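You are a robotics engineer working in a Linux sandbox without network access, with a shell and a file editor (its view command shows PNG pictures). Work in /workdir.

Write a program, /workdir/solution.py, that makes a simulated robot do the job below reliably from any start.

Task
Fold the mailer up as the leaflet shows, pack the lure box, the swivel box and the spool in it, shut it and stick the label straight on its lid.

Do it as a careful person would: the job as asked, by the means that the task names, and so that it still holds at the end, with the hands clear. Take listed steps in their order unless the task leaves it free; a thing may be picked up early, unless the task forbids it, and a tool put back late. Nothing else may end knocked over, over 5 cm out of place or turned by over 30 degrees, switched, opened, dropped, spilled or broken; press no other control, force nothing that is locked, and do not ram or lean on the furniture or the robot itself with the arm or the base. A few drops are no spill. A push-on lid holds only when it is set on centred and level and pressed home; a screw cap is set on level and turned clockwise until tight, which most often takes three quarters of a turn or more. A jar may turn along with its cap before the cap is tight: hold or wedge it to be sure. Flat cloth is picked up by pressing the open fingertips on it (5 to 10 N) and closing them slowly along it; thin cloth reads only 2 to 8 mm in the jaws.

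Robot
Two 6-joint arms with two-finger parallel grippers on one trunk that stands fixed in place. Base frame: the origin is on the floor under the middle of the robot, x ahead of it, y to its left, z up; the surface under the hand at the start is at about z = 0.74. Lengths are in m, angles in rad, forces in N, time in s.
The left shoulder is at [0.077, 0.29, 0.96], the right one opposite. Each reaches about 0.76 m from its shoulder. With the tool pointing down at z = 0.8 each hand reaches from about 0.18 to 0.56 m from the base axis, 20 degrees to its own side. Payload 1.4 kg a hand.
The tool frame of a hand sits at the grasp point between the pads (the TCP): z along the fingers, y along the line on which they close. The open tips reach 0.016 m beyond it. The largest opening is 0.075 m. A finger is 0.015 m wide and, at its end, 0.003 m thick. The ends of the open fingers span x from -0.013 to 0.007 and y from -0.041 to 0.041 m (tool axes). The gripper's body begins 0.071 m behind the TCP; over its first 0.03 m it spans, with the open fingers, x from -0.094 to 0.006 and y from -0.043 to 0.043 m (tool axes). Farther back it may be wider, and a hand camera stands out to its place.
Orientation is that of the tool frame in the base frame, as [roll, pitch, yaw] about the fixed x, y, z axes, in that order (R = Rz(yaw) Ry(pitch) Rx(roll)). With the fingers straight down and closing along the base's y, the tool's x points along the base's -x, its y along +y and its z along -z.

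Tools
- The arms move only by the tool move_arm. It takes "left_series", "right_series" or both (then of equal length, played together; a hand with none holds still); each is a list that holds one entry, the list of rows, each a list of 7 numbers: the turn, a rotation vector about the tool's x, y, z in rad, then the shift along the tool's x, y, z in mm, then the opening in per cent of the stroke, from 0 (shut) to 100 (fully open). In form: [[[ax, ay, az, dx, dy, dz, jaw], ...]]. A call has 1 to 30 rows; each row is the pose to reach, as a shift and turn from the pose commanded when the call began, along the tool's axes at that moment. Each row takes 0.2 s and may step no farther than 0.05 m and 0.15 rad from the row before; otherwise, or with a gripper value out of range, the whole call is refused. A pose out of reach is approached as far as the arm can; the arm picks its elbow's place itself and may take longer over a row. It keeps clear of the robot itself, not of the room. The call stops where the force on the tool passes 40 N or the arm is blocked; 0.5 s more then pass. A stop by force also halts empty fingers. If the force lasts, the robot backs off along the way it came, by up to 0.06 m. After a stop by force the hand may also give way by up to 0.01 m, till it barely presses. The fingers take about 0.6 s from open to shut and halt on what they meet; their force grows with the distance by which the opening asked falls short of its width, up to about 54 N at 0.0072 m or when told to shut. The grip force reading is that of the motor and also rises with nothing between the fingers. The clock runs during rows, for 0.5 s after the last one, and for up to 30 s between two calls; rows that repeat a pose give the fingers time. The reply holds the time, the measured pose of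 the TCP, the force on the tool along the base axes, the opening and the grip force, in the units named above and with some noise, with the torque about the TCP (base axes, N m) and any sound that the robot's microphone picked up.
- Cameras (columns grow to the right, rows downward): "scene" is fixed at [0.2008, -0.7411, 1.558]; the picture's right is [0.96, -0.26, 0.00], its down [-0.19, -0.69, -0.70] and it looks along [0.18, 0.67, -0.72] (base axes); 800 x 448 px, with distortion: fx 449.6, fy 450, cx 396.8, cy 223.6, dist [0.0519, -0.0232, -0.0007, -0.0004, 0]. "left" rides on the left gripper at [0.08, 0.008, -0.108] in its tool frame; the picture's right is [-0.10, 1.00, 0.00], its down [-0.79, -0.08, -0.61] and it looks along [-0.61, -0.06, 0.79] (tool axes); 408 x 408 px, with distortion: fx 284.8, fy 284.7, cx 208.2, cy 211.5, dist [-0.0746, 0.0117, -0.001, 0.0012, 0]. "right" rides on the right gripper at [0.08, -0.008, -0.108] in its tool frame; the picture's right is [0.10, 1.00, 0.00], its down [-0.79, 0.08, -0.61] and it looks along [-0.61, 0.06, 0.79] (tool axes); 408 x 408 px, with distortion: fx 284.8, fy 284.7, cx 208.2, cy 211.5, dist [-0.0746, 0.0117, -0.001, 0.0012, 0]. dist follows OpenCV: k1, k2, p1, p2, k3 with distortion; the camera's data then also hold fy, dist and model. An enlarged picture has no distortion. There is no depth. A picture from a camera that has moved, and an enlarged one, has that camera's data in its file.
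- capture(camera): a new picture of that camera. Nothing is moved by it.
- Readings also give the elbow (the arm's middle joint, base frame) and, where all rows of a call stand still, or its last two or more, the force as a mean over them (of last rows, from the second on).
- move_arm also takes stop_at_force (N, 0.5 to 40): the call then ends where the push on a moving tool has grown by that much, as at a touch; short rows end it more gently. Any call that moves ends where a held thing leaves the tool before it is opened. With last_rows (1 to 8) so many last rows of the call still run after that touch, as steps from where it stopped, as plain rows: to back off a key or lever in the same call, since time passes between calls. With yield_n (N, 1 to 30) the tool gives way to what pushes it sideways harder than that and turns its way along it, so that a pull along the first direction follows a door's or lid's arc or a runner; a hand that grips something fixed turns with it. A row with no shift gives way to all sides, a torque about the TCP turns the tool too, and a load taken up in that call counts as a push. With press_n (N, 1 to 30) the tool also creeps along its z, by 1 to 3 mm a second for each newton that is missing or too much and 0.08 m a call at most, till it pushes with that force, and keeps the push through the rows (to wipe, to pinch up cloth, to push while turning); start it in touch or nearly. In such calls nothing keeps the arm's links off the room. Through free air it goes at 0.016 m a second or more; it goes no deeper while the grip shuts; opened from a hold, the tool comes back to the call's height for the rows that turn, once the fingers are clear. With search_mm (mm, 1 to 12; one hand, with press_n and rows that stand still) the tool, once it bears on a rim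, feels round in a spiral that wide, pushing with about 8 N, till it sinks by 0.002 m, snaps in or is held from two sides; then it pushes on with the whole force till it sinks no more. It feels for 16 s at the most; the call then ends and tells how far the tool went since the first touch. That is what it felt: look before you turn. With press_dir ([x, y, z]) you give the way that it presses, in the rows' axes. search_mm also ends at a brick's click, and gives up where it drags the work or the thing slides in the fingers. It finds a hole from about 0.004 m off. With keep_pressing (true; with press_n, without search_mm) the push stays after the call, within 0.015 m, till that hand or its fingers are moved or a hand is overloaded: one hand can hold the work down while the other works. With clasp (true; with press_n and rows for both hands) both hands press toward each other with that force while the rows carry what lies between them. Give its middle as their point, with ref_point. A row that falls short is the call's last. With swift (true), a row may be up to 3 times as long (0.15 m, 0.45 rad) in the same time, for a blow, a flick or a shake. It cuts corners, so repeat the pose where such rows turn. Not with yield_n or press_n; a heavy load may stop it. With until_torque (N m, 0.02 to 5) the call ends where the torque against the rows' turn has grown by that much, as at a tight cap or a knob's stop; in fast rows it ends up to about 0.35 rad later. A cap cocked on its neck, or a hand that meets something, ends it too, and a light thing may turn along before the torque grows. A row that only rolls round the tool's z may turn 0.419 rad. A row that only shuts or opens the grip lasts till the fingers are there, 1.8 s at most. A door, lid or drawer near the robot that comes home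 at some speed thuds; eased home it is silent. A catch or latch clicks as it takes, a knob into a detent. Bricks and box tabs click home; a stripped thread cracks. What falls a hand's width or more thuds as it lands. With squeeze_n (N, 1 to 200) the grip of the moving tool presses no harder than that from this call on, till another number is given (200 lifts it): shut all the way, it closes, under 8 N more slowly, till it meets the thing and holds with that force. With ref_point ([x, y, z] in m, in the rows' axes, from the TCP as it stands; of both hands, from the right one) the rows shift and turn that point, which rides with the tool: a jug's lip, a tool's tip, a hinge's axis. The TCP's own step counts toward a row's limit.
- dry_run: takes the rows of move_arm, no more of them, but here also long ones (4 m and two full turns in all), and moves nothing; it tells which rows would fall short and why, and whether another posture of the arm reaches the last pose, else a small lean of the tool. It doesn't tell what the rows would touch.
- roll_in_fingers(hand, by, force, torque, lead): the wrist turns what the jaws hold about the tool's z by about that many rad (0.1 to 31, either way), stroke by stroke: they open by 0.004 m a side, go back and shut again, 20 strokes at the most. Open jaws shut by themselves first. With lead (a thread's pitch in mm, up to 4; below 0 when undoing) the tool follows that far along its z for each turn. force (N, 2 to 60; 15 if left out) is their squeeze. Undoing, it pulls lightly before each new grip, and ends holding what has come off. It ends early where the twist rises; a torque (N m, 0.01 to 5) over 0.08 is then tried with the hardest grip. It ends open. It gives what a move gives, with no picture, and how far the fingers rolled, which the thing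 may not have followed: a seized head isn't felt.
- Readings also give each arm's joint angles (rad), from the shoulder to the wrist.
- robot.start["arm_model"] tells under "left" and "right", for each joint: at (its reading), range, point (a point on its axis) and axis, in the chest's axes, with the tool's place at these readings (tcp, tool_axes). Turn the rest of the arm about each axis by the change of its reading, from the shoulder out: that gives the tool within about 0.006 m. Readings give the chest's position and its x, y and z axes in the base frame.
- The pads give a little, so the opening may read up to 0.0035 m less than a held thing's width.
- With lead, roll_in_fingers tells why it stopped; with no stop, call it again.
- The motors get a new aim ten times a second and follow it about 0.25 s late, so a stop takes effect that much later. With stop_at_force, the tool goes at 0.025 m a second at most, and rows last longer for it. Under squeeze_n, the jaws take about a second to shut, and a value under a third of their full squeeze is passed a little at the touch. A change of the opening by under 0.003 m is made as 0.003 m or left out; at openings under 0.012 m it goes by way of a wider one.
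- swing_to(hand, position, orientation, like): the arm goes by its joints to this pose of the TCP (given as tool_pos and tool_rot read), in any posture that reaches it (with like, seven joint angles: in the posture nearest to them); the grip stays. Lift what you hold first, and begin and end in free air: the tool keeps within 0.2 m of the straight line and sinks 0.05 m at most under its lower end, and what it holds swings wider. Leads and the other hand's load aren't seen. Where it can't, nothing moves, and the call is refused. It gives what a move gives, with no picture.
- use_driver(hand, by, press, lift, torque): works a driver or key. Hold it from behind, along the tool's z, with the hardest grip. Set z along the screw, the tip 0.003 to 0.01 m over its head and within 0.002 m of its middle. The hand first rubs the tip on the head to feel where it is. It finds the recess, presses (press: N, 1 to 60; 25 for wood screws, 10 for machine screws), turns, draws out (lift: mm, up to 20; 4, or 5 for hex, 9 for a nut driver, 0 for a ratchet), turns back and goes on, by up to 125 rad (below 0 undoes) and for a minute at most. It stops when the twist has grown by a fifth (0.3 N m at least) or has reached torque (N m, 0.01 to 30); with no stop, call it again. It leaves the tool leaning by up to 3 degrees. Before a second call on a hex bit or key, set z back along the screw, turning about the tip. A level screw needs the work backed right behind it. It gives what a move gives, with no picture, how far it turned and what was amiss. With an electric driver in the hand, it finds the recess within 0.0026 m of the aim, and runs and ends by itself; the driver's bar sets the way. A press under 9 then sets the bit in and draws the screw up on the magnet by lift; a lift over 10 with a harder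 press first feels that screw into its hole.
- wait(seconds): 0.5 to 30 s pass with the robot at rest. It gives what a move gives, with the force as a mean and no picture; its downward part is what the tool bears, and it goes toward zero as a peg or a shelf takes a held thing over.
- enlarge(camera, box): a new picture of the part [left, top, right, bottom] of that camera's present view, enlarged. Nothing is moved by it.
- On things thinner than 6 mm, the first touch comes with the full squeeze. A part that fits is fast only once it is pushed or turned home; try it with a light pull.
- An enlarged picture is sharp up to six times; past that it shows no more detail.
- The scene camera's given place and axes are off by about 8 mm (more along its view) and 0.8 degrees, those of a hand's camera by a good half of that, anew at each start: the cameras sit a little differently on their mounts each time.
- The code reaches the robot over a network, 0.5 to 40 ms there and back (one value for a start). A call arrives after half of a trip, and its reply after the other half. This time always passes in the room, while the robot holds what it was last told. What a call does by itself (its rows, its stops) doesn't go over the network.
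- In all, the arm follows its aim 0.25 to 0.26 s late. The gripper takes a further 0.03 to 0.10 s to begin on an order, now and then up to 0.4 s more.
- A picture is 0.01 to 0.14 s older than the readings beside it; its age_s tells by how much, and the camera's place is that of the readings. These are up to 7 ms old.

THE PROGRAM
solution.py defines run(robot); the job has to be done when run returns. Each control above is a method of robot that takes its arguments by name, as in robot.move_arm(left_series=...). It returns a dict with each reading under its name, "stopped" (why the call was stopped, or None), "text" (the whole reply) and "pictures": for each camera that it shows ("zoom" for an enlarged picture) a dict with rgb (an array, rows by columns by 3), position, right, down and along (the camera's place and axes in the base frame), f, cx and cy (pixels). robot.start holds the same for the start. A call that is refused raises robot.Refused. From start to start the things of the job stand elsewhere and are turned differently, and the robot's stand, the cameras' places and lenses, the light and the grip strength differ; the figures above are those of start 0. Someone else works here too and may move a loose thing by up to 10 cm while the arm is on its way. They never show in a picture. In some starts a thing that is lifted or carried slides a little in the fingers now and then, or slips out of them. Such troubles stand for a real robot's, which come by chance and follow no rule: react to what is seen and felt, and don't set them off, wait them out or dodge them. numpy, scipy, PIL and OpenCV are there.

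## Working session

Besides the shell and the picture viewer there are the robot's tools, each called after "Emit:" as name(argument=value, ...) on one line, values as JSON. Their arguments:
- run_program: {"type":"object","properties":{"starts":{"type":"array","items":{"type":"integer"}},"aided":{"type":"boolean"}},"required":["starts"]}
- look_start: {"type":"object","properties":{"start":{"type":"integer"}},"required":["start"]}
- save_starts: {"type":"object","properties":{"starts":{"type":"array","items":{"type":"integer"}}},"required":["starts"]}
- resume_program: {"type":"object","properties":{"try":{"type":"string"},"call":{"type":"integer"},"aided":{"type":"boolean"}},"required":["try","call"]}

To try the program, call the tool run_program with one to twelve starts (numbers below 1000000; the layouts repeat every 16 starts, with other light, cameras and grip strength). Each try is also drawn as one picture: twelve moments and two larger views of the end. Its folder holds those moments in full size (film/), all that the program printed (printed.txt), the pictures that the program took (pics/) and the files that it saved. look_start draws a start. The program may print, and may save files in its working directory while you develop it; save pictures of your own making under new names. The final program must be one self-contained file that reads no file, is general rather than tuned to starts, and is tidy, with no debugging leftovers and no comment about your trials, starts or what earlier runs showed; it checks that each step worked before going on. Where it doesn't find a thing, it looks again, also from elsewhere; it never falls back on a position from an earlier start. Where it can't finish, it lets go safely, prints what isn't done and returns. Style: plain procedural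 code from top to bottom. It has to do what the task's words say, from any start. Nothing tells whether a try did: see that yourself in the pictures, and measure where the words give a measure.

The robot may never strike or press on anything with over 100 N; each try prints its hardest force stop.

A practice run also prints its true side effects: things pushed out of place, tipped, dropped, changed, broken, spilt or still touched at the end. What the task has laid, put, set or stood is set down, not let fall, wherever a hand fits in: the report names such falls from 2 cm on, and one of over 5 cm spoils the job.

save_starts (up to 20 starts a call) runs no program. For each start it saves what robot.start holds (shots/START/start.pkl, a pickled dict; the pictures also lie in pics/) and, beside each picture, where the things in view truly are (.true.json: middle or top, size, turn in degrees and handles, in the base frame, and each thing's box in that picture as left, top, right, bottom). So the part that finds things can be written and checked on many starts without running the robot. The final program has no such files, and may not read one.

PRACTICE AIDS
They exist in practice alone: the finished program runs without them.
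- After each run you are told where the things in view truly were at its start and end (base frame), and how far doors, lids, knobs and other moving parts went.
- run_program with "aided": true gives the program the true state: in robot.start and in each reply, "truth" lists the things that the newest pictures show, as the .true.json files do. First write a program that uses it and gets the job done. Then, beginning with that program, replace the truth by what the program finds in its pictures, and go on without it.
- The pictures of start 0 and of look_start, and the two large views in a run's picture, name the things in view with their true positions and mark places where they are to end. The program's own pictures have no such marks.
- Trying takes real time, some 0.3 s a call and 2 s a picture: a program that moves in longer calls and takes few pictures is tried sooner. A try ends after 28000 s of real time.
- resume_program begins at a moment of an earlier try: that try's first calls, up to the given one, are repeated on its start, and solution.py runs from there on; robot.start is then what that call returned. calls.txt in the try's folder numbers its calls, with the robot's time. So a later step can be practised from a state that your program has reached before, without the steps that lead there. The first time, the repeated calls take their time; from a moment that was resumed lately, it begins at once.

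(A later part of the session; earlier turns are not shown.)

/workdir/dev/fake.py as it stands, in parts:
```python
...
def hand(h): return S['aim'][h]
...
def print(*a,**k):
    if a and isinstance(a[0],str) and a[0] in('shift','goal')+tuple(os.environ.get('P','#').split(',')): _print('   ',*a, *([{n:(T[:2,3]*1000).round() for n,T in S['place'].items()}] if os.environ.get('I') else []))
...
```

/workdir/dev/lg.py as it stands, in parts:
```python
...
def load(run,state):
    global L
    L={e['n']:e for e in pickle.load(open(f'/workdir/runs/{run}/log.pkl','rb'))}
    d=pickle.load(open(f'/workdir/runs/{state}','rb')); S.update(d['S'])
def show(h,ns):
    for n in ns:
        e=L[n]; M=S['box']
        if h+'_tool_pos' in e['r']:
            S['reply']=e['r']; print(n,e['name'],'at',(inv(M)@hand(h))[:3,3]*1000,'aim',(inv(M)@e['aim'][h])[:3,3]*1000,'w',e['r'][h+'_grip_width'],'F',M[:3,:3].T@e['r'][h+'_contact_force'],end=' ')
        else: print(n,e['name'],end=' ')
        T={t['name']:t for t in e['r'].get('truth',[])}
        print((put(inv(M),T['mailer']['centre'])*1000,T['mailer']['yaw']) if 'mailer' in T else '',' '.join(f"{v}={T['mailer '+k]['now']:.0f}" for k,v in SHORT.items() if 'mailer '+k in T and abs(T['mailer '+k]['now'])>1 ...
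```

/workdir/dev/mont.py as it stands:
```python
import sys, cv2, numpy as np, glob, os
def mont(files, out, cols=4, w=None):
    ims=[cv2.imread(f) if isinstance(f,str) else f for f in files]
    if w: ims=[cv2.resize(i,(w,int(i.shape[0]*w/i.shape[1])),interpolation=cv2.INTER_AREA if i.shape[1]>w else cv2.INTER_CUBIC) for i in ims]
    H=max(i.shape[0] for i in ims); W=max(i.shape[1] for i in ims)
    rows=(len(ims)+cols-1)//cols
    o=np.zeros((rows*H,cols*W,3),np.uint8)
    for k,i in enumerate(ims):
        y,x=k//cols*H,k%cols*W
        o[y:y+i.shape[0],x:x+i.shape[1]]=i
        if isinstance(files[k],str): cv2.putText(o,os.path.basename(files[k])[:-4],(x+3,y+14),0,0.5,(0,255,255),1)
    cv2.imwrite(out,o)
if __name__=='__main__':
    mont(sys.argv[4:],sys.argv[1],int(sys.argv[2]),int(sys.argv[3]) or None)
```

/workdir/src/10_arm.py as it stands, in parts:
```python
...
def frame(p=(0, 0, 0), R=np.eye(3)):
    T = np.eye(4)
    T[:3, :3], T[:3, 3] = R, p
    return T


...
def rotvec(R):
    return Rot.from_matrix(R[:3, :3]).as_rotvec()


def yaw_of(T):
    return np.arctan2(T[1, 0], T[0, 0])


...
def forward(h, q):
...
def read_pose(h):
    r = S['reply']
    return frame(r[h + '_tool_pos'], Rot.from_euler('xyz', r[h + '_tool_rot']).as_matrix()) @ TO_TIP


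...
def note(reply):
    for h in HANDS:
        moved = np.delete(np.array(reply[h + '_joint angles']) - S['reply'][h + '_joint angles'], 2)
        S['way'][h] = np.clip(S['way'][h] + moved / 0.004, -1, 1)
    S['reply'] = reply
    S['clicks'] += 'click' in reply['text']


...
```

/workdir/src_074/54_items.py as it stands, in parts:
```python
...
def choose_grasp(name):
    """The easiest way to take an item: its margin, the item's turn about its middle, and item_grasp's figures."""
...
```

```bash
cd /workdir && ls runs/075_start31/ | grep -E "^s[0-9]" | tr '\n' ' '; python3 dev/mont.py /tmp/m.png 2 760 runs/075_start31/s341_in.png runs/075_start29/s372_in.png runs/075_start21/s356_in.png runs/075_start31/s351_in.png; grep -l "hooked" runs/0[4-7]*/printed.txt runs/0[4-7]*/out.txt | tr '\n' ' '
```

```text
(no output)
```

View /tmp/m.png

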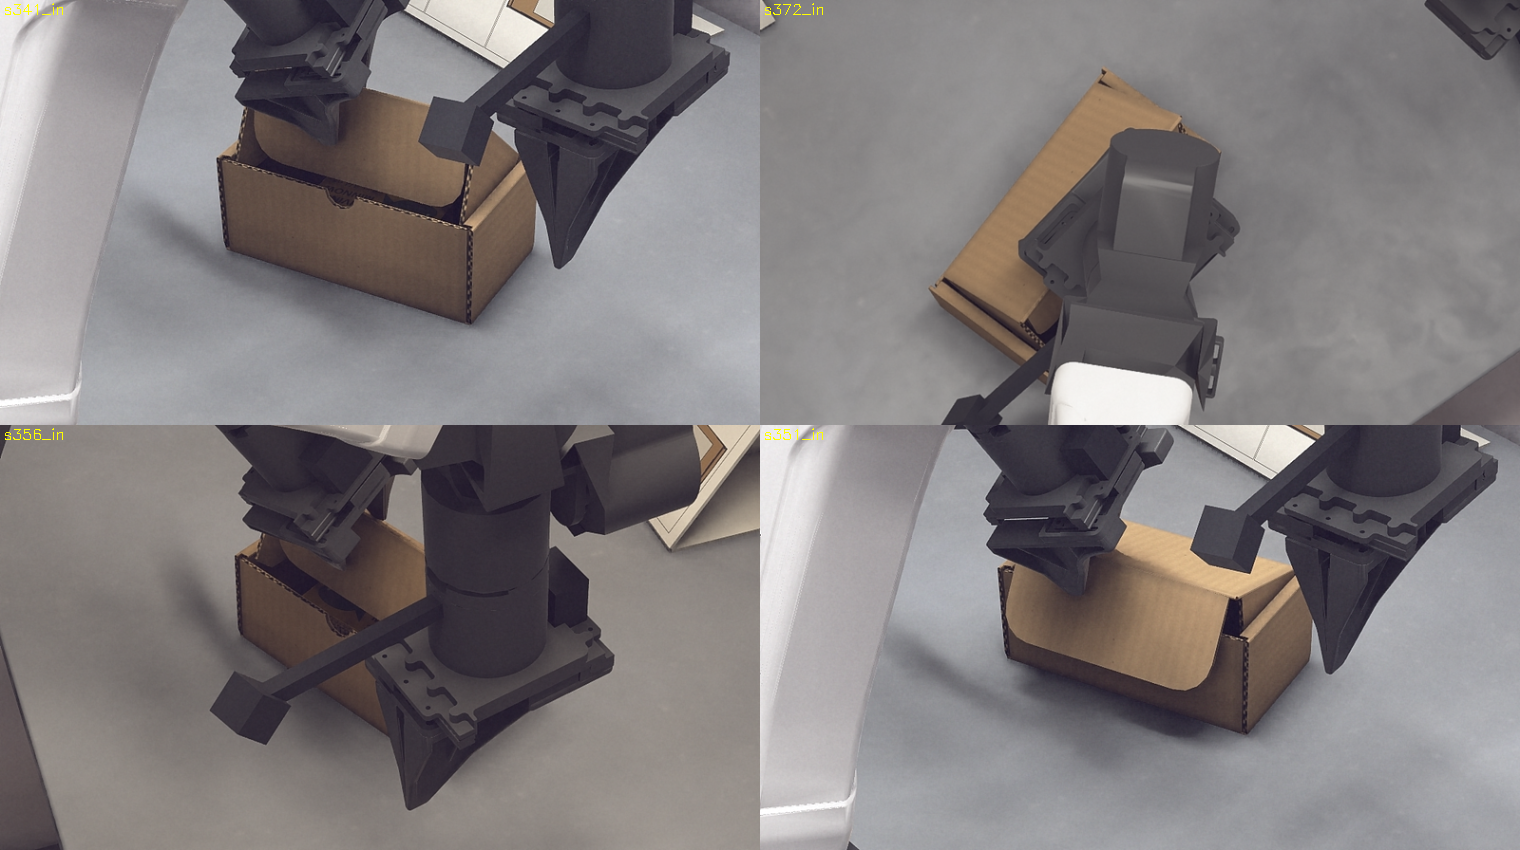

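```bash
cd /workdir && F='s/ (F|B|lfe|lbe|lO|rfe|rbe|rO)~?=-?[0-9]+//g; s/ \(the readings are from after the stop\)//; s/; the commanded pose is now the measured one//'; for k in 17 20 27; do echo "--- $k"; tail -12 runs/075_start$k/out.txt | sed -E "$F" | cut -c1-180; done; for k in 18 19 23 30; do echo "--- $k"; sed -n '/== fold /,$p' runs/075_start$k/out.txt | sed -E "$F" | cut -c1-180 | head -24; done
```

```text
--- 17
  [215] look l 0.70 M(399,-43,-107) err(-5,1,-0.1)/26
shift left [399.  -42.9] -106.51694872722152 ease 32 32
  [225] look r 0.88 M(400,-37,-106) err(1,2,-1.2)/26
== H2 225 434
[231] scooped: M(405,-29,741,y-106,t0) lT=85 lI=94 rT=6 rI=5
[237] dragged: M(405,-31,741,y-106,t0) lT=85 lI=94 rT=70 rI=110
0 [-0.2 -4.9 -1.2]
[240] dragged: M(405,-31,741,y-106,t0) lT=85 lI=94 rT=72 rI=108
0 [-0.3 -5.2 -1.6]
  ! 242 None ["right hand out of reach, approached as far as the arm can: row 1 (row 1: the arm can't take that pose from this posture; short by 0.0 m and 0.052 rad)"]
FAILED fold a move was cut short ['fold_up:1602', 'fold_side:1575', 'lock_side:1528', 'go:919', 'need:915']
[249] fail: M(405,-31,741,y-106,t0) lT=85 lI=94 rT=72 rI=107
--- 20
  pick lure box (22, 0, 0) felt -1.3849174056660374 width 0.0348 [ 0.  -2.3  1.7]
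  [81] look r 0.98 M(395,-13,-53) err(2,0,0.0) 
== ready 81 145
  slide 231 -62 14
  ! 82 None ['every row is in reach']
  touch [-0.8 -0.9] [array([-2.9, -4.6,  5.7]), array([10.2, -4.4,  4.3])]
  [91] look r 0.99 M(446,76,-91) err(1,0,-0.1) 
  slide 24 19 62
== slid 91 164
  ! 94 stopped in row 5 (right hand): the arm was blocked (hand on something outside) []
FAILED fold a move was cut short ['fold_up:1580', 'tip_up_front:1397', 'hold:941', 'go:919', 'need:915']
[101] fail: M(455,73,742,y-91,t0) 
--- 27
  ! 80 None ['every row is in reach']
  touch [-0.6 -0.4] [array([-11.5,  -6.7,   1.1]), array([-2.3,  2.6,  7.9])]
  [90] look r 0.95 M(486,107,179) err(0,3,-0.5) 
  slide 334 -139 197
  ! 91 None ['every row is in reach']
  touch [1.7 4.2] [array([-4.8, -5.6, -1.6]), array([-1.9,  3.2, -0.9])]
  [101] look r 0.89 M(477,70,-94) err(2,-0,-0.1) 
  slide 9 48 34
== slid 101 189
  ! 104 stopped in row 5 (right hand): the arm was blocked (hand on something outside) []
FAILED fold a move was cut short ['fold_up:1580', 'tip_up_front:1397', 'hold:941', 'go:919', 'need:915']
[111] fail: M(475,63,742,y-95,t0)
--- 18
== fold 213 420
FAILED pack the swivel box could not be packed ['packing:2092', 'pack:1688']
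[257] fail: M(488,44,741,y-55,t0) Lid=4 Tuck=-1 lT=83 lI=96 lW=-2 rT~=83 rI~=96 rW=17
--- 19
== fold 253 484
  pick swivel box (34, 0, 0) felt -1.5951158264862997 width 0.0413 [1.  0.4 2.6]
  ! 261 None ["left hand out of reach, approached as far as the arm can: row 13 (row 13: the arm would meet the robot's body; short by 0.007 m and 0.017 rad)"]
  ! 265 None ['heard: thud, thud']
  packed swivel box 0
FAILED pack the swivel box was not found ['packing:2092', 'pack:1687', 'seek:986', 'need:915']
[298] fail: M(467,14,741,y-56,t0) Lid=3 Tuck=-1 lT~=83 lI=96 rT=83 rI~=96 rW=18
--- 23
== fold 262 521
  pick swivel box (34, 0, 0) felt -0.7438318260650734 width 0.0414 [-0.5 -1.4  1.7]
  set down swivel box [ 1.6  2.5 -0.3]
  packed swivel box 1467
  pick spool (34, 0, 0) felt -1.6788675752924487 width 0.0528 [0.6 0.1 3.1]
  ! 288 None ['left hand out of reach, approached as far as the arm can: row 17 (row 17: the arm would meet the other arm; short by 0.006 m and 0.0 rad)']
  ! 292 None ['heard: thud']
  ! 293 None ['left hand out of reach, approached as far as the arm can: row 1 (row 1: the arm would meet the other arm; short by 0.004 m and 0.017 rad)']
FAILED pack a move was cut short ['packing:2092', 'pack:1682', 'go:919', 'need:915']
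[300] fail: M(452,-50,741,y-68,t0) Lid=1 Tuck=-1 lT=83 lI=97 rT=80 rI=100 rW=21
--- 30
== fold 229 447
  pick swivel box (34, 0, 0) felt -1.497663273796741 width 0.0413 [ 1.1 -1.1  1.6]
  set down swivel box [-0.9 -0.2  4.1]
  packed swivel box 0
FAILED pack the swivel box was not found ['packing:2092', 'pack:1687', 'seek:986', 'need:915']
[275] fail: M(467,160,911,y-101,t19) Lid=8 Tuck=-1 lT=83 lI~=96 lW=13 rT=81 rI~=98 rW=21
```

```bash
cd /workdir && cat dev/lg.py; cat > /tmp/a.py <<'EOF'
exec(open('/workdir/dev/lg.py').read())
for run,st,ns in (('075_start19','fold',range(258,267)),('075_start23','fold',range(286,295)),('075_start17','H2',range(240,246))):
    L=load(run,f'{run}/state_{st}.pkl'); print(run)
    for n in ns:
        e=L[n]; h='right' if '17' in run else 'left'
        r=e['r']
        if h+'_tool_pos' not in r: continue
        print(n,e['name'],'order',(forward(h,e['order'][h])[:3,3]*1000).round(),'read',(put(frame(r[h+'_tool_pos'],Rot.from_euler('xyz',r[h+'_tool_rot']).as_matrix()),[0,0,.016])*1000).round(),'q',np.degrees(np.delete(r[h+'_joint angles'],2)).round(),'other',(np.array(r[OTHER[h]+'_tool_pos'])*1000).round(),[x[:250] for x in r['text'].split('\n') if 'reach' in x or 'rows' in x])
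EOF
python3 /tmp/a.py; grep -E "^ ?(261|288|242) " runs/075_start{19,23,17}/calls.txt | cut -c1-200
```

```text
import pickle,sys
exec(open('/workdir/dev/chk.py').read())
def load(run,state):
    global L
    L={e['n']:e for e in pickle.load(open(f'/workdir/runs/{run}/log.pkl','rb'))}
    d=pickle.load(open(f'/workdir/runs/{state}','rb')); S.update(d['S'])
def show(h,ns):
    for n in ns:
        e=L[n]; M=S['box']
        if h+'_tool_pos' in e['r']:
            S['reply']=e['r']; print(n,e['name'],'at',(inv(M)@hand(h))[:3,3]*1000,'aim',(inv(M)@e['aim'][h])[:3,3]*1000,'w',e['r'][h+'_grip_width'],'F',M[:3,:3].T@e['r'][h+'_contact_force'],end=' ')
        else: print(n,e['name'],end=' ')
        T={t['name']:t for t in e['r'].get('truth',[])}
        print((put(inv(M),T['mailer']['centre'])*1000,T['mailer']['yaw']) if 'mailer' in T else '',' '.join(f"{v}={T['mailer '+k]['now']:.0f}" for k,v in SHORT.items() if 'mailer '+k in T and abs(T['mailer '+k]['now'])>1.5))
075_start19
runs/075_start19/calls.txt:242 461.0 s capture
runs/075_start19/calls.txt:261 498.6 s move_arm
runs/075_start19/calls.txt:288 533.8 s capture
runs/075_start23/calls.txt:242 475.2 s move_arm
runs/075_start23/calls.txt:261 518.8 s move_arm
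runs/075_start23/calls.txt:288 578.3 s move_arm
runs/075_start17/calls.txt:242 467.4 s move_armTraceback (most recent call last):
  File "/tmp/a.py", line 5, in <module>
    e=L[n]; h='right' if '17' in run else 'left'
      ~^^^
TypeError: 'NoneType' object is not subscriptable
```

```bash
cd /workdir && sed -i 's/    L=load(/    load(/' /tmp/a.py && python3 /tmp/a.py | cut -c1-420
```

```text
075_start19
258 move_arm order [500. 405. 748.] read [501. 405. 742.] q [-13.  38. 114.  -5.  91.  -3.] other [ 351. -207.  916.] []
259 move_arm order [500. 405. 748.] read [500. 405. 742.] q [-13.  38. 114.  -5.  91.  -3.] other [ 351. -207.  916.] []
260 move_arm order [508. 407. 800.] read [505. 405. 789.] q [-13.  31. 112.   3.  91.  -3.] other [ 350. -207.  916.] []
261 move_arm order [301. 254. 796.] read [311. 252. 796.] q [ 23.  -0. 150.  10. 116.  44.] other [ 350. -207.  916.] ["left hand out of reach, approached as far as the arm can: row 13 (row 13: the arm would meet the robot's body; short by 0.007 m and 0.017 rad)"]
262 swing_to order [301. 254. 796.] read [311. 252. 796.] q [ 23.  -0. 150.  10. 117.  45.] other [ 350. -207.  916.] []
263 swing_to order [311. 252. 796.] read [311. 252. 796.] q [ 23.  -0. 150.  10. 117.  45.] other [ 350. -206.  916.] []
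264 move_arm order [311. 252. 796.] read [311. 252. 796.] q [ 23.  -0. 150.  10. 117.  45.] other [ 350. -207.  916.] []
265 move_arm order [313. 251. 797.] read [311. 252. 796.] q [ 23.  -0. 150.  10. 117.  45.] other [ 350. -207.  915.] []
266 move_arm order [314. 251. 889.] read [318. 251. 883.] q [ 23. -14. 138.  34. 117.  45.] other [ 350. -207.  915.] []
075_start23
286 move_arm order [624. 318. 814.] read [621. 318. 795.] q [  3.  59.  58.  43. 118.  58.] other [ 312. -235.  913.] []
287 move_arm order [347. 145. 804.] read [350. 139. 802.] q [ 38.  12. 134.  13. 118.  56.] other [ 312. -235.  913.] []
288 move_arm order [458. -75. 820.] read [440. -85. 867.] q [ 52.  56.  46.  64. 121.  71.] other [ 312. -235.  913.] ['left hand out of reach, approached as far as the arm can: row 17 (row 17: the arm would meet the other arm; short by 0.006 m and 0.0 rad)']
289 swing_to order [458. -75. 820.] read [439. -83. 868.] q [ 52.  57.  45.  65. 121.  72.] other [ 312. -235.  913.] []
290 swing_to order [440. -85. 867.] read [440. -83. 868.] q [ 52.  57.  45.  65. 121.  72.] other [ 312. -235.  913.] []
291 move_arm order [440. -85. 867.] read [440. -83. 868.] q [ 52.  57.  45.  65. 121.  72.] other [ 312. -235.  913.] []
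292 move_arm order [441. -84. 871.] read [440. -83. 868.] q [ 52.  56.  45.  65. 121.  72.] other [ 312. -235.  913.] []
293 move_arm order [439. -82. 879.] read [442. -85. 879.] q [ 52.  56.  43.  67. 121.  72.] other [ 312. -236.  913.] ['left hand out of reach, approached as far as the arm can: row 1 (row 1: the arm would meet the other arm; short by 0.004 m and 0.017 rad)']
294 swing_to order [439. -82. 879.] read [441. -84. 881.] q [ 52.  56.  42.  67. 121.  72.] other [ 312. -236.  913.] []
075_start17
241 move_arm order [ 387. -112.  770.] read [ 375. -117.  767.] q [ 37.  25. 125.  11. 114.  49.] other [371.  30. 798.] []
242 move_arm order [ 387. -112.  770.] read [ 374. -117.  768.] q [ 37.  25. 125.  11. 114.  48.] other [371.  30. 798.] ["right hand out of reach, approached as far as the arm can: row 1 (row 1: the arm can't take that pose from this posture; short by 0.0 m and 0.052 rad)"]
243 swing_to order [ 387. -112.  770.] read [ 374. -117.  768.] q [ 37.  25. 125.  11. 114.  48.] other [372.  29. 800.] []
244 swing_to order [ 387. -112.  770.] read [ 374. -117.  768.] q [ 37.  25. 125.  11. 114.  48.] other [373.  28. 800.] []
245 move_arm order [ 374. -117.  768.] read [ 374. -117.  768.] q [ 37.  25. 125.  11. 114.  48.] other [371.  30. 798.] []
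```

```bash
cd /workdir && cat > /tmp/a.py <<'EOF'
exec(open('/workdir/dev/lg.py').read())
import re
for k in (17,18,19,20,21,23,25,27,28,29,30,31):
    run=f'075_start{k}'; load(run,f'{run}/state_slid.pkl'); n0=pickle.load(open(f'/workdir/runs/{run}/state_slid.pkl','rb'))['n']
    h='right'
    for n in range(n0+2,n0+4):
        e=L[n]; r=e['r']; O=forward(h,e['order'][h])@inv(TO_TIP); R=frame(r[h+'_tool_pos'],Rot.from_euler('xyz',r[h+'_tool_rot']).as_matrix())
        if n==n0+3: print(k,n,'M',(S['box'][:2,3]*1000).round(),'d',((O-R)[:3,3]*1000).round(),round(1000*np.linalg.norm((O-R)[:3,3])),'rot',np.linalg.norm(rotvec(inv(O)@R)).round(2),'dq',np.degrees(e['order'][h]-np.delete(r[h+'_joint angles'],2)).round(),'q',np.degrees(np.delete(r[h+'_joint angles'],2)).round(),'F',np.round(r[h+'_contact_force']),(r['stopped'] or '')[:18])
EOF
python3 /tmp/a.py | cut -c1-220
```

```text
17 125 M [404. -33.] d [-84. -45. -74.] 121 rot 0.36 dq [-0.  7.  4.  8.  6.  0.] q [ 17.  43. 107.   2.  61. -39.] F [-2. -1. 22.] 
18 77 M [448.  85.] d [ -79.  -56. -106.] 144 rot 0.37 dq [0. 8. 5. 7. 5. 0.] q [ 28.  66.  60.  26.  61. -43.] F [-4. -3. 22.] 
19 121 M [416.  64.] d [-83. -62. -94.] 139 rot 0.38 dq [0. 8. 5. 8. 5. 0.] q [ 30.  53.  87.  10.  66. -35.] F [-4. -2. 23.] 
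20 94 M [446.  76.] d [ -76.  -57. -113.] 148 rot 0.37 dq [ 0.  9.  5.  7.  6. -0.] q [ 28.  67.  55.  29.  59. -45.] F [-2. -2.  5.] stopped in row 5 (
21 90 M [443. -36.] d [-81. -39. -88.] 125 rot 0.35 dq [0. 8. 4. 6. 7. 0.] q [ 15.  55.  81.  21.  55. -53.] F [-2. -1. 21.] 
23 105 M [389.  50.] d [-89. -60. -80.] 134 rot 0.4 dq [-0.  7.  5. 11.  4.  0.] q [ 26.  44. 106.  -5.  67. -29.] F [-2. -2. 21.] 
25 88 M [470.  56.] d [ -67.  -52. -111.] 140 rot 0.35 dq [ 0.  8.  5.  6.  7. -1.] q [ 25.  79.  32.  43.  54. -52.] F [ 3.  1. 19.] 
27 104 M [477.  70.] d [ -78.  -53. -111.] 145 rot 0.37 dq [ 0.  9.  4.  7.  6. -0.] q [ 25.  73.  44.  38.  58. -43.] F [3. 1. 4.] stopped in row 5 (
28 159 M [459.  82.] d [ -75.  -56. -103.] 140 rot 0.36 dq [0. 8. 4. 8. 5. 0.] q [ 29.  65.  62.  23.  63. -40.] F [ 0. -1. 21.] 
29 81 M [431.  22.] d [-83. -50. -93.] 134 rot 0.37 dq [0. 8. 5. 8. 5. 1.] q [ 24.  53.  87.   9.  60. -36.] F [-2. -4. 22.] 
30 93 M [ 410. -106.] d [-70. -34. -72.] 106 rot 0.3 dq [-0.  7.  4.  5.  7.  0.] q [  9.  45. 100.  12.  55. -58.] F [-1.  0. 22.] 
31 81 M [449. -28.] d [-79. -41. -92.] 128 rot 0.35 dq [0. 7. 5. 7. 6. 0.] q [ 17.  56.  80.  16.  54. -48.] F [ 1. -2. 20.] 
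```

```bash
cd /workdir && sed -n '/== H2 /,/== fold/p' runs/075_start30/out.txt | cut -c1-170; ls runs/075_start30/pics | tail -22 | tr '\n' ' '; cat > /tmp/a.py <<'EOF'
exec(open('/workdir/dev/lg.py').read())
run='075_start30'; load(run,f'{run}/state_fold.pkl'); 
for n in range(226,248):
    e=L[n]; r=e['r']; h='left'
    if h+'_tool_pos' not in r: continue
    S['reply']=r; M=S['box']; T={t['name']:t for t in r.get('truth',[])}
    print(n,e['name'],'at',((inv(M)@hand(h))[:3,3]*1000).round(),'aim',((inv(M)@e['aim'][h])[:3,3]*1000).round(),r[h+'_grip_width'],np.round(M[:3,:3].T@r[h+'_contact_force']),{k:((put(inv(M),t['centre'])*1000).round(),t.get('yaw'),t.get('tilt')) for k,t in T.items() if k in('mailer','swivel box')})
EOF
python3 /tmp/a.py | cut -c1-260
```

```text
== H2 196 374
[202] scooped: M(411,-105,741,y-95,t0) F=90 B=28 lfe~=89 lbe=89 lO=90 lT=89 lI=91 rfe=90 rbe~=65 rO=9 rT=6 rI=6
  ! 207 None ['heard: click']
[208] dragged: M(412,-106,741,y-95,t0) F=90 B=28 lfe~=89 lbe=89 lO=90 lT=89 lI=91 rfe=89 rbe=89 rO=90 rT=82 rI=98
1 [-4.  -8.9 -9.2]
  [213] look r 0.98 M(402,-113,-96) err(1,-1,0.7) B=27/28
[216] under: M(413,-105,741,y-93,t0) F=90 B=27 lfe~=89 lbe=89 lO=90 lT=88 lI=91 rfe=89 rbe=89 rO~=90 rT~=82 rI~=98 rW=46
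[ 4.7  0.9 -0.9]
[218] back top: M(405,-110,743,y-97,t2) F=91 B~=27 Lid=22 Tuck=-4 lfe~=89 lbe=90 lO=90 lT=84 lI=96 rfe~=89 rbe=89 rO=90 rT=81 rI=98 rW=21
[2.  8.9 1.6]
  [222] look r 0.98 M(397,-115,-100) err(4,-3,1.1) B=92/91 rW=19/21
== B 223 435
shift left [ 395. -104.] -78.0 ease 39 22
== fold 229 447
299_left.json 299_left.png 301_left.json 301_left.png 303_left.json 303_left.png 305_left.json 305_left.png 307_left.json 307_left.png 309_left.json 309_left.png 311_left.json 311_left.png 312_scene.json 312_scene.png 313_zoom.json 313_zoom.png 314_left.json 314_left.png 315_right.json 315_right.png 226 move_arm at [-40. -52.  37.] aim [-35. -51.  42.] 0.0021 [ 0.  3. 17.] {'mailer': (array([-4., 16.,  2.]), -73.0, 1), 'swivel box': (array([-328.,  115.,    8.]), -79.0, 0)}
227 move_arm at [-33. -54.  42.] aim [-35. -51.  42.] 0.0343 [-1.  1. -3.] {'mailer': (array([-4., 16.,  1.]), -73.0, 0), 'swivel box': (array([-328.,  115.,    8.]), -79.0, 0)}
228 move_arm at [-82. -72. 108.] aim [-85. -73. 109.] 0.0343 [ 4.  2. -0.] {'mailer': (array([-4., 16.,  1.]), -73.0, 0), 'swivel box': (array([-328.,  115.,    8.]), -79.0, 0)}
229 move_arm at [-266.  -12.  158.] aim [-269.  -14.  160.] 0.0343 [-0. -0. -3.] {'mailer': (array([-4., 16.,  1.]), -73.0, 0), 'swivel box': (array([-328.,  115.,    8.]), -79.0, 0)}
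230 move_arm at [-360.  113.   82.] aim [-360.  116.   85.] 0.0749 [ 1. -1.  2.] {'mailer': (array([-4., 16.,  1.]), -73.0, 0), 'swivel box': (array([-328.,  115.,    8.]), -79.0, 0)}
232 move_arm at [-321.  108.   36.] aim [-321.  111.   39.] 0.07 [-1.  1.  2.] {'mailer': (array([-4., 16.,  1.]), -73.0, 0), 'swivel box': (array([-328.,  115.,    8.]), -79.0, 0)}
233 move_arm at [-321.  108.   -0.] aim [-321.  111.   -2.] 0.07 [-2. -0.  7.] {'mailer': (array([-4., 16.,  1.]), -73.0, 0), 'swivel box': (array([-328.,  115.,    8.]), -79.0, 0)}
234 move_arm at [-321.  109.    1.] aim [-321.  111.    1.] 0.07 [ 0.  2. -1.] {'mailer': (array([-4., 16.,  1.]), -73.0, 0), 'swivel box': (array([-328.,  115.,    8.]), -79.0, 0)}
235 move_arm at [-321.  109.    1.] aim [-321.  111.    1.] 0.0413 [-1.  3.  1.] {'mailer': (array([-4., 16.,  1.]), -73.0, 0), 'swivel box': (array([-328.,  115.,    8.]), -79.0, 0)}
236 move_arm at [-320.  114.   45.] aim [-321.  111.   46.] 0.0413 [-1. -1. -2.] {'mailer': (array([-4., 16.,  1.]), -73.0, 0), 'swivel box': (array([-328.,  120.,   52.]), -79.0, 1)}
237 move_arm at [-282.  -16.   53.] aim [-281.  -14.   55.] 0.0413 [ 2.  3. -1.] {'mailer': (array([-4., 16.,  1.]), -73.0, 0), 'swivel box': (array([-288.,   -4.,   60.]), 12.0, 0)}
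238 move_arm at [-34.   3.  85.] aim [-31.   6.  91.] 0.0413 [-0. -1.  1.] {'mailer': (array([-4., 17.,  3.]), -74.0, 2), 'swivel box': (array([-42.,  20.,  91.]), 13.0, 1)}
239 move_arm at [-34.   2.  23.] aim [-31.   6.  27.] 0.0413 [ 0. -1.  0.] {'mailer': (array([-4., 19.,  1.]), -75.0, 0), 'swivel box': (array([-41.,  20.,  29.]), 12.0, 1)}
240 move_arm at [-31.   4.  13.] aim [-31.   6.  11.] 0.0413 [ 2. -1.  5.] {'mailer': (array([-3., 19.,  1.]), -75.0, 0), 'swivel box': (array([-37.,  23.,  19.]), 12.0, 0)}
241 move_arm at [-31.   4.  13.] aim [-31.   6.  11.] 0.0462 [ 2. -1.  7.] {'mailer': (array([-2., 19.,  1.]), -75.0, 0), 'swivel box': (array([-38.,  23.,  11.]), 12.0, 0)}
242 move_arm at [-30. -17. 115.] aim [-31. -14. 120.] 0.0462 [-1. -0. -3.] {'mailer': (array([ -2.,  -2., 102.]), -74.0, 0), 'swivel box': (array([-39.,   2., 111.]), 12.0, 0)}
243 move_arm at [-283.  -18.  117.] aim [-281.  -14.  120.] 0.0462 [3. 1. 0.] {'mailer': (array([-253.,  -13.,  106.]), -74.0, 1), 'swivel box': (array([-290.,   -9.,  116.]), 13.0, 1)}
244 move_arm at [-44. -40. 252.] aim [-45. -38. 257.] 0.0465 [-7. -4. -4.] {'mailer': (array([-37., -60., 241.]), -134.0, 17), 'swivel box': (array([-50., -25., 249.]), -47.0, 17)}
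246 move_arm at [-329.   94.  125.] aim [-328.   97.  128.] 0.0465 [ 3.  5. -1.] {'mailer': (array([-309.,   79.,  116.]), -96.0, 35), 'swivel box': (array([-336.,  107.,  116.]), -5.0, 35)}
```

```bash
cd /workdir && cat > /tmp/a.py <<'EOF'
exec(open('/workdir/dev/lg.py').read())
run='075_start18'; load(run,f'{run}/state_fold.pkl'); 
print({k:((T[:2,3]*1000).round(),np.degrees(yaw_of(T)).round()) for k,T in S['place'].items()}); print(choose_grasp('swivel box'))
ims=[]
for n in range(213,234):
    e=L[n]; r=e['r']; h='left'
    if e['pics'] and e['name']=='capture': ims.append(list(e['pics'].values())[0]['rgb'][...,::-1])
    if h+'_tool_pos' not in r: continue
    S['reply']=r
    print(n,e['name'],'at',(hand(h)[:3,3]*1000).round(),'aim',(e['aim'][h][:3,3]*1000).round(),r[h+'_grip_width'],np.round(r[h+'_contact_force']),np.degrees(np.delete(r[h+'_joint angles'],2)).round())
cv2.imwrite('/tmp/m.png',np.hstack(ims[:4]))
EOF
python3 /tmp/a.py | cut -c1-200; grep pick runs/075_start18/out.txt; cat src/35_things.py
```

```text
{'swivel box': (array([694., 341.]), np.float64(-45.0)), 'spool': (array([606., 443.]), np.float64(-130.0)), 'lure box': (array([468., 392.]), np.float64(-25.0)), 'feeder': (array([ 644., -344.]), np.
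(0.019200000000000002, np.float64(0.0), (34, -18, 0))
213 move_arm at [418. 294. 899.] aim [413. 293. 900.] 0.0342 [-4.  0. -0.] [  3.  24.  89.  60.  92. -12.]
214 move_arm at [650. 353. 821.] aim [652. 352. 822.] 0.0746 [-7. -2.  1.] [ -5.  52.  68.  24.  80. -43.]
216 move_arm at [691. 341. 778.] aim [693. 341. 779.] 0.0698 [-9.  1.  1.] [ -3.  67.  50.  26.  82. -41.]
217 move_arm at [693. 341. 750.] aim [693. 341. 738.] 0.0698 [-4.  1.  6.] [ -3.  70.  50.  23.  82. -40.]
218 move_arm at [693. 341. 750.] aim [693. 341. 738.] 0.0698 [-4.  1.  8.] [ -3.  70.  50.  23.  82. -40.]
219 move_arm at [698. 342. 807.] aim [693. 341. 797.] 0.0698 [-1. -0. -2.] [ -3.  65.  48.  28.  82. -40.]
220 move_arm at [607. 336. 838.] aim [606. 337. 836.] 0.0746 [6. 0. 0.] [-3. 43. 80. 22. 92. -2.]
222 move_arm at [650. 350. 822.] aim [652. 350. 822.] 0.0746 [-6. -1. -1.] [ -5.  52.  69.  23.  80. -43.]
224 move_arm at [692. 341. 778.] aim [694. 341. 779.] 0.0698 [-8.  0.  0.] [ -3.  67.  50.  27.  82. -40.]
225 move_arm at [693. 341. 750.] aim [694. 341. 738.] 0.0698 [-3.  1.  6.] [ -3.  70.  50.  23.  82. -40.]
226 move_arm at [693. 341. 750.] aim [694. 341. 738.] 0.0698 [-4.  2.  9.] [ -3.  70.  50.  23.  82. -40.]
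227 move_arm at [697. 342. 805.] aim [694. 341. 797.] 0.0698 [-1.  0. -2.] [ -3.  65.  48.  28.  82. -40.]
228 move_arm at [608. 337. 837.] aim [606. 337. 836.] 0.0746 [6. 1. 0.] [-3. 43. 80. 21. 93. -2.]
230 move_arm at [650. 350. 821.] aim [652. 350. 822.] 0.0746 [-7. -1.  0.] [ -5.  52.  68.  23.  80. -43.]
232 move_arm at [692. 341. 779.] aim [694. 341. 779.] 0.0698 [-9. -1.  0.] [ -3.  67.  49.  27.  82. -40.]
233 move_arm at [693. 341. 750.] aim [694. 341. 738.] 0.0698 [ 0.  2. 10.] [ -3.  70.  50.  23.  82. -40.]
  pick spool (34, 0, 0) felt -0.2655481979444385 width 0.0528 [ 0.2 -0.   2.3]


# ---------------------------------------------------------------- finding the things on the table

SIZES = {'swivel box': (60, 42, 16), 'spool': (54, 54, 17), 'lure box': (95, 36, 17), 'label': (76, 66, 0.1)}
ITEMS = ('swivel box', 'spool', 'lure box')
FEEDER_TOP = TABLE + 0.075


def solid(name):
    """The corners of a thing; those of the feeder are given from the middle of its label."""
    if name == 'feeder':
        return block((-62, 62), (-34, 111), (-75, 1))
    if name == 'open mailer':
        return block((-148, 148), (-50, 55), (0, 235))
    length, width, height = SIZES[name]
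    if name == 'spool':
        return np.array([[np.cos(a) * width / 2, np.sin(a) * width / 2, z] for a in np.arange(16) * np.pi / 8
                         for z in (0, height)]) / 1000
    return block((-length / 2, length / 2), (-width / 2, width / 2), (0, height))


def colour_of(pic, name):
    """An image that is 1 on this thing's colour and 0 on the other colours."""
    light, red, green = pic['light'], pic['red'], pic['green']
    if name == 'label':
        return np.clip(np.minimum((light + 0.1) / 0.6, 3 - np.abs(red) / 0.08), 0, 1)
    return np.clip({'swivel box': (-red - 0.12) / 0.5, 'lure box': np.minimum((red - 0.4) / 0.5, (green - 0.08) / 0.2),
                    'spool': np.minimum((green - 0.03) / 0.16, (0.5 - red) / 0.2)}[name], 0, 1)


def find_in(pic, name, z):
    """Where the thing, resting at height z, is in this picture: how well it matches, and its pose. Or None."""
    image = colour_of(pic, name)
    mask = np.uint8((image > 0.5) & (pic['hidden'] == 0))
    if name == 'spool':
        for ring in cv2.findContours(np.uint8(colour_of(pic, 'lure box') > 0.5), cv2.RETR_EXTERNAL, 1)[0]:
            mask[filled(mask.shape, [ring[:, 0]]) > 0] = 0
    mask = cv2.morphologyEx(mask, cv2.MORPH_CLOSE, np.ones((5, 5)))
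    if name == 'label':
        for ring in cv2.findContours(mask, cv2.RETR_EXTERNAL, 1)[0]:
            cv2.fillPoly(mask, [ring], 1)
        mask = cv2.morphologyEx(mask, cv2.MORPH_OPEN, cv2.getStructuringElement(cv2.MORPH_ELLIPSE, (9, 9)))
    found = []
    for ring in cv2.findContours(mask, cv2.RETR_EXTERNAL, cv2.CHAIN_APPROX_NONE)[0]:
        if len(ring) < 50 or ring.min() < 2 or ring.max() > len(mask) - 3:
            continue
        uv = cv2.convexHull(ring)[:, 0]
        corners = cv2.boxPoints(cv2.minAreaRect(np.float32(unproject(pic, uv, z + SIZES[name][2] / 2000)[:, :2])))
        long = max(corners[1] - corners[0], corners[2] - corners[1], key=np.linalg.norm)
        patch = filled(mask.shape, [uv])
        for yaw in np.arctan2(long[1], long[0]) + np.array([0, np.pi / 2]):
            guess = [*corners.mean(0), yaw]
            shape = shade(pic, [put(flat(*guess, z), solid(name))])
            if np.sum(patch & shape) > 0.55 * np.sum(patch | shape):
                clean = cv2.GaussianBlur(np.maximum(image, cv2.erode(patch, np.ones((3, 3)))), (0, 0), 0.7)
                place, _ = fit_shape(pic, clean, lambda v: [put(flat(*v, z), solid(name))], guess, [0.01, 0.01, 0.3], (4, 3))
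                shape = shade(pic, [put(flat(*place, z), solid(name))])
                found.append((np.sum(patch & shape) / np.sum(patch | shape), flat(*place, z)))
    return max((f for f in found if f[0] > 0.62), key=lambda f: f[0], default=None)


def find_best(pics, name, z=TABLE):
    """The thing's pose from the picture that shows it best, or None. Its y points away from the robot."""
    found = [(f[0] - 0.5 * np.linalg.norm(f[1][:3, 3] - pic['T'][:3, 3]), f[1]) for pic in pics
             for f in [find_in(pic, name, z)] if f and f[1][0, 3] < S['front edge'] + 0.5]
    T = max(found, key=lambda f: f[0], default=(0, None))[1]
    return T if T is None or T[0, 1] > 0 else T @ frame(R=turn(2, np.pi))


def map_table(pics):
    """Find the table's front and left edges, the items, and what stands at the table's back."""
    blank = distances(filled(GRID.shape, [cells(put(S['box'], OUTLINE))]))
    bare = GRID[(blank > 2) & (blank < 12) & (GRID[..., 0] > S['box'][0, 3])]
    for h in HANDS:
        S['grey'][h] = 1 + np.median(np.vstack([sample(pic['rgb'], uv)[in_sight(pic, uv)] for pic in pics
                                                for uv in [project(pic, bare)] if pic['camera'] == h]), 0)
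    seen = np.array([(overhead(pic, np.ones_like(pic['red'])) > 0) & (blank > 2) for pic in pics])
    red, light = [np.ma.median(np.ma.array([overhead(tint(pic), pic[key]) for pic in pics], mask=~seen), 0)
                  for key in ('red', 'light')]
    beyond = np.clip(red, 0, 0.1) * 6 - np.clip(light, -0.9, 0)
    x, y = GRID[:, 0, 0], GRID[0, :, 1]
    step = (beyond[:-6] - beyond[6:])[:, np.abs(y) < 0.4].mean(1).filled(0) * (x[3:-3] > 0.17) * (x[3:-3] < S['box'][0, 3])
    S['front edge'] = np.average(x[3:-3], weights=np.maximum(step - 0.7 * step.max(), 0))
    step = (beyond[:, 6:] - beyond[:, :-6])[(x > S['front edge'] + 0.04) & (x < S['front edge'] + 0.4)].mean(0).filled(0)
    S['left edge'] = y[3:-3][np.argmax(step * (y[3:-3] > 0.4))]
    found = {name: find_best(pics, name) for name in ITEMS}
    found['feeder'] = find_best([pic for pic in pics if pic['camera'] == 'right'], 'label', FEEDER_TOP)
    S['place'] = {name: T for name, T in found.items() if T is not None}
    things = grown(filled(GRID.shape, [cells(put(T, solid(name))) for name, T in S['place'].items()]), 7)
    tall = (cv2.blur(red.filled(0), (5, 5)) > 0.05) & (things == 0)
    tall &= (GRID[..., 0] > S['front edge'] + 0.3) & (GRID[..., 1] < S['left edge'])
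    barred = tall & grown(distances(~tall) > 14, 22) | (GRID[..., 1] > S['left edge'] + 0.012)
    S['open'] = CELL * (distances(barred) - distances(barred == 0))
```

View /tmp/m.png

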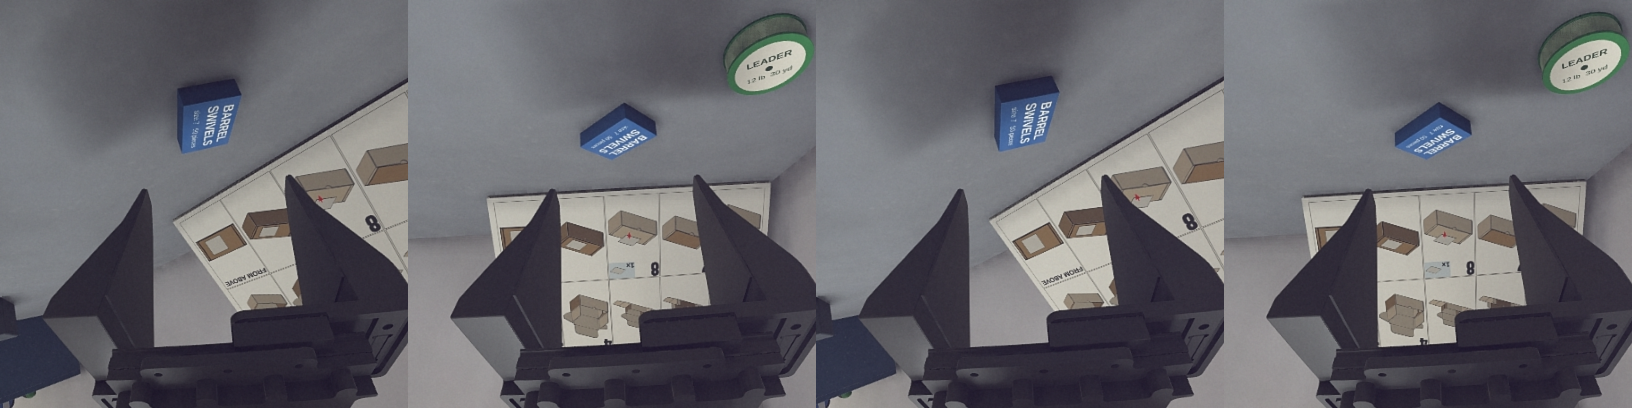

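```bash
cd /workdir && for k in 17 18 19 21 23 25 28 29 30 31; do echo "--- $k $(grep '^== ' runs/075_start$k/out.txt | awk '{printf "%s:%s ", $2,$4}')"; grep -E "^  !" runs/075_start$k/out.txt | grep -v -E "every row|heard: click'" | sed -E 's/ \(the readings are from after the stop\)//; s/; the commanded pose is now the measured one//' | cut -c1-130 | head -8; echo "   lifts $(grep -c bears runs/075_start$k/out.txt) ears $(grep -c 'ear top' runs/075_start$k/out.txt) drags $(grep -c dragged runs/075_start$k/out.txt) press $(grep -c 'pressed' runs/075_start$k/out.txt) back $(grep -c 'back top' runs/075_start$k/out.txt) wings $(grep ' wing:' runs/075_start$k/out.txt | grep -o -E '[lr]W~?=[0-9-]+' | tr '\n' ' ') lowlooks $(grep -E 'look [lr] 0\.[0-7]' runs/075_start$k/out.txt | awk '{printf "%s%s ",$1,$4}')"; grep -h "  pick" runs/075_start$k/out.txt | grep -v ", 0, 0)" | cut -c1-100; done
```

```text
--- 17 cal:79 ready:178 slid:220 V:265 P:285 H1:344 E2:381 H2:434 
  ! 242 None ["right hand out of reach, approached as far as the arm can: row 1 (row 1: the arm can't take that pose from this pos
   lifts 2 ears 4 drags 3 press 0 back 0 wings  lowlooks [134]0.74 [215]0.70 
--- 18 cal:79 ready:112 slid:131 V:155 P:175 H1:233 E2:270 H2:327 B:406 fold:420 
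   lifts 1 ears 4 drags 2 press 0 back 2 wings  lowlooks 
--- 19 cal:80 ready:164 slid:210 V:235 P:254 H1:312 E2:349 H2:407 B:470 fold:484 
  ! 193 stopped in row 15 (left hand): the held thing left the tool []
  ! 224 stopped in row 15 (right hand): the held thing left the tool []
  ! 261 None ["left hand out of reach, approached as far as the arm can: row 13 (row 13: the arm would meet the robot's body; shor
  ! 265 None ['heard: thud, thud']
   lifts 1 ears 4 drags 2 press 0 back 1 wings  lowlooks 
  pick lure box (34, 10, 0) felt 4.397292177134808 width 0.0365 [1.1 0.8 2.3]
--- 21 cal:77 ready:132 slid:153 V:196 P:216 H1:268 E2:306 H2:359 B:418 fold:432 pack:540 W:641 wings:654 T:692 
  ! 412 None ['left hand out of reach, approached as far as the arm can: row 5 (row 5: joint 4 at its end (1 is at the shoulder); 
  ! 426 None ['left hand out of reach, approached as far as the arm can: row 3 (row 3: joint 4 at its end (1 is at the shoulder); 
  ! 431 None ['left hand out of reach, approached as far as the arm can: row 3 (row 3: joint 4 at its end (1 is at the shoulder); 
  ! 440 None ["left hand out of reach, approached as far as the arm can: row 4 (row 4: the arm would meet the robot's body; short 
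   lifts 2 ears 4 drags 2 press 0 back 1 wings rW=88 rW=92 lW=87 rW=92 lW=91 rW=92  lowlooks [177]0.78 [403]0.71 [430]0.20 [435]0.29 [437]0.69 
--- 23 cal:85 ready:121 slid:188 V:271 P:291 H1:353 E2:391 H2:447 B:508 fold:521 
  ! 288 None ['left hand out of reach, approached as far as the arm can: row 17 (row 17: the arm would meet the other arm; short b
  ! 292 None ['heard: thud']
  ! 293 None ['left hand out of reach, approached as far as the arm can: row 1 (row 1: the arm would meet the other arm; short by 
   lifts 4 ears 4 drags 2 press 0 back 1 wings  lowlooks 
--- 25 cal:72 ready:130 slid:147 V:191 P:212 H1:264 E2:302 H2:355 B:417 fold:431 pack:559 W:662 wings:676 T:713 
  ! 193 stopped in row 15 (right hand): the held thing left the tool []
  ! 194 stopped (right hand): the held thing left the tool []
  ! 418 None ['left hand out of reach, approached as far as the arm can: row 25 (row 25: the arm would meet the other arm; short b
   lifts 2 ears 4 drags 2 press 0 back 1 wings lW~=-1 rW=88 lW~=-1 rW=91 lW=87 rW=91 lW=90 rW=91  lowlooks 
--- 28 cal:85 ready:160 slid:179 slid:290 V:390 P:410 H1:473 E2:546 H2:609 B:672 fold:686 pack:798 W:903 wings:916 T:954 
  ! 288 stopped in row 15 (left hand): the held thing left the tool []
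  ! 564 None ['left hand out of reach, approached as far as the arm can: row 5 (row 5: the arm would meet the other arm; short by 
   lifts 10 ears 6 drags 2 press 0 back 1 wings lW~=-1 rW=87 lW~=-1 rW=90 lW=89 rW=90 lW=91 rW=90  lowlooks [344]0.76 [452]0.78 
--- 29 cal:83 ready:116 slid:135 V:215 P:235 H1:293 E2:330 H2:383 B:447 fold:461 pack:573 W:674 wings:686 T:724 
  ! 207 stopped in row 15 (right hand): the held thing left the tool []
  ! 208 stopped (right hand): the held thing left the tool []
   lifts 4 ears 4 drags 2 press 0 back 1 wings rW=87 rW=90 lW=87 rW=90 lW=91 rW=90  lowlooks [377]0.55 [379]0.38 
--- 30 cal:74 ready:142 slid:159 V:203 P:222 H1:284 E2:321 H2:374 B:435 fold:447 
   lifts 2 ears 4 drags 2 press 0 back 1 wings  lowlooks 
--- 31 cal:85 ready:117 slid:135 V:179 P:199 H1:252 E2:291 H2:344 B:404 fold:417 pack:526 W:612 wings:625 T:664 
  ! 397 None ['left hand out of reach, approached as far as the arm can: row 1 (row 1: joint 4 at its end (1 is at the shoulder); 
  ! 411 None ['left hand out of reach, approached as far as the arm can: row 2 (row 2: joint 4 at its end (1 is at the shoulder); 
   lifts 2 ears 4 drags 2 press 0 back 1 wings rW=88 lW=87 rW=88  lowlooks [415]0.75 
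```

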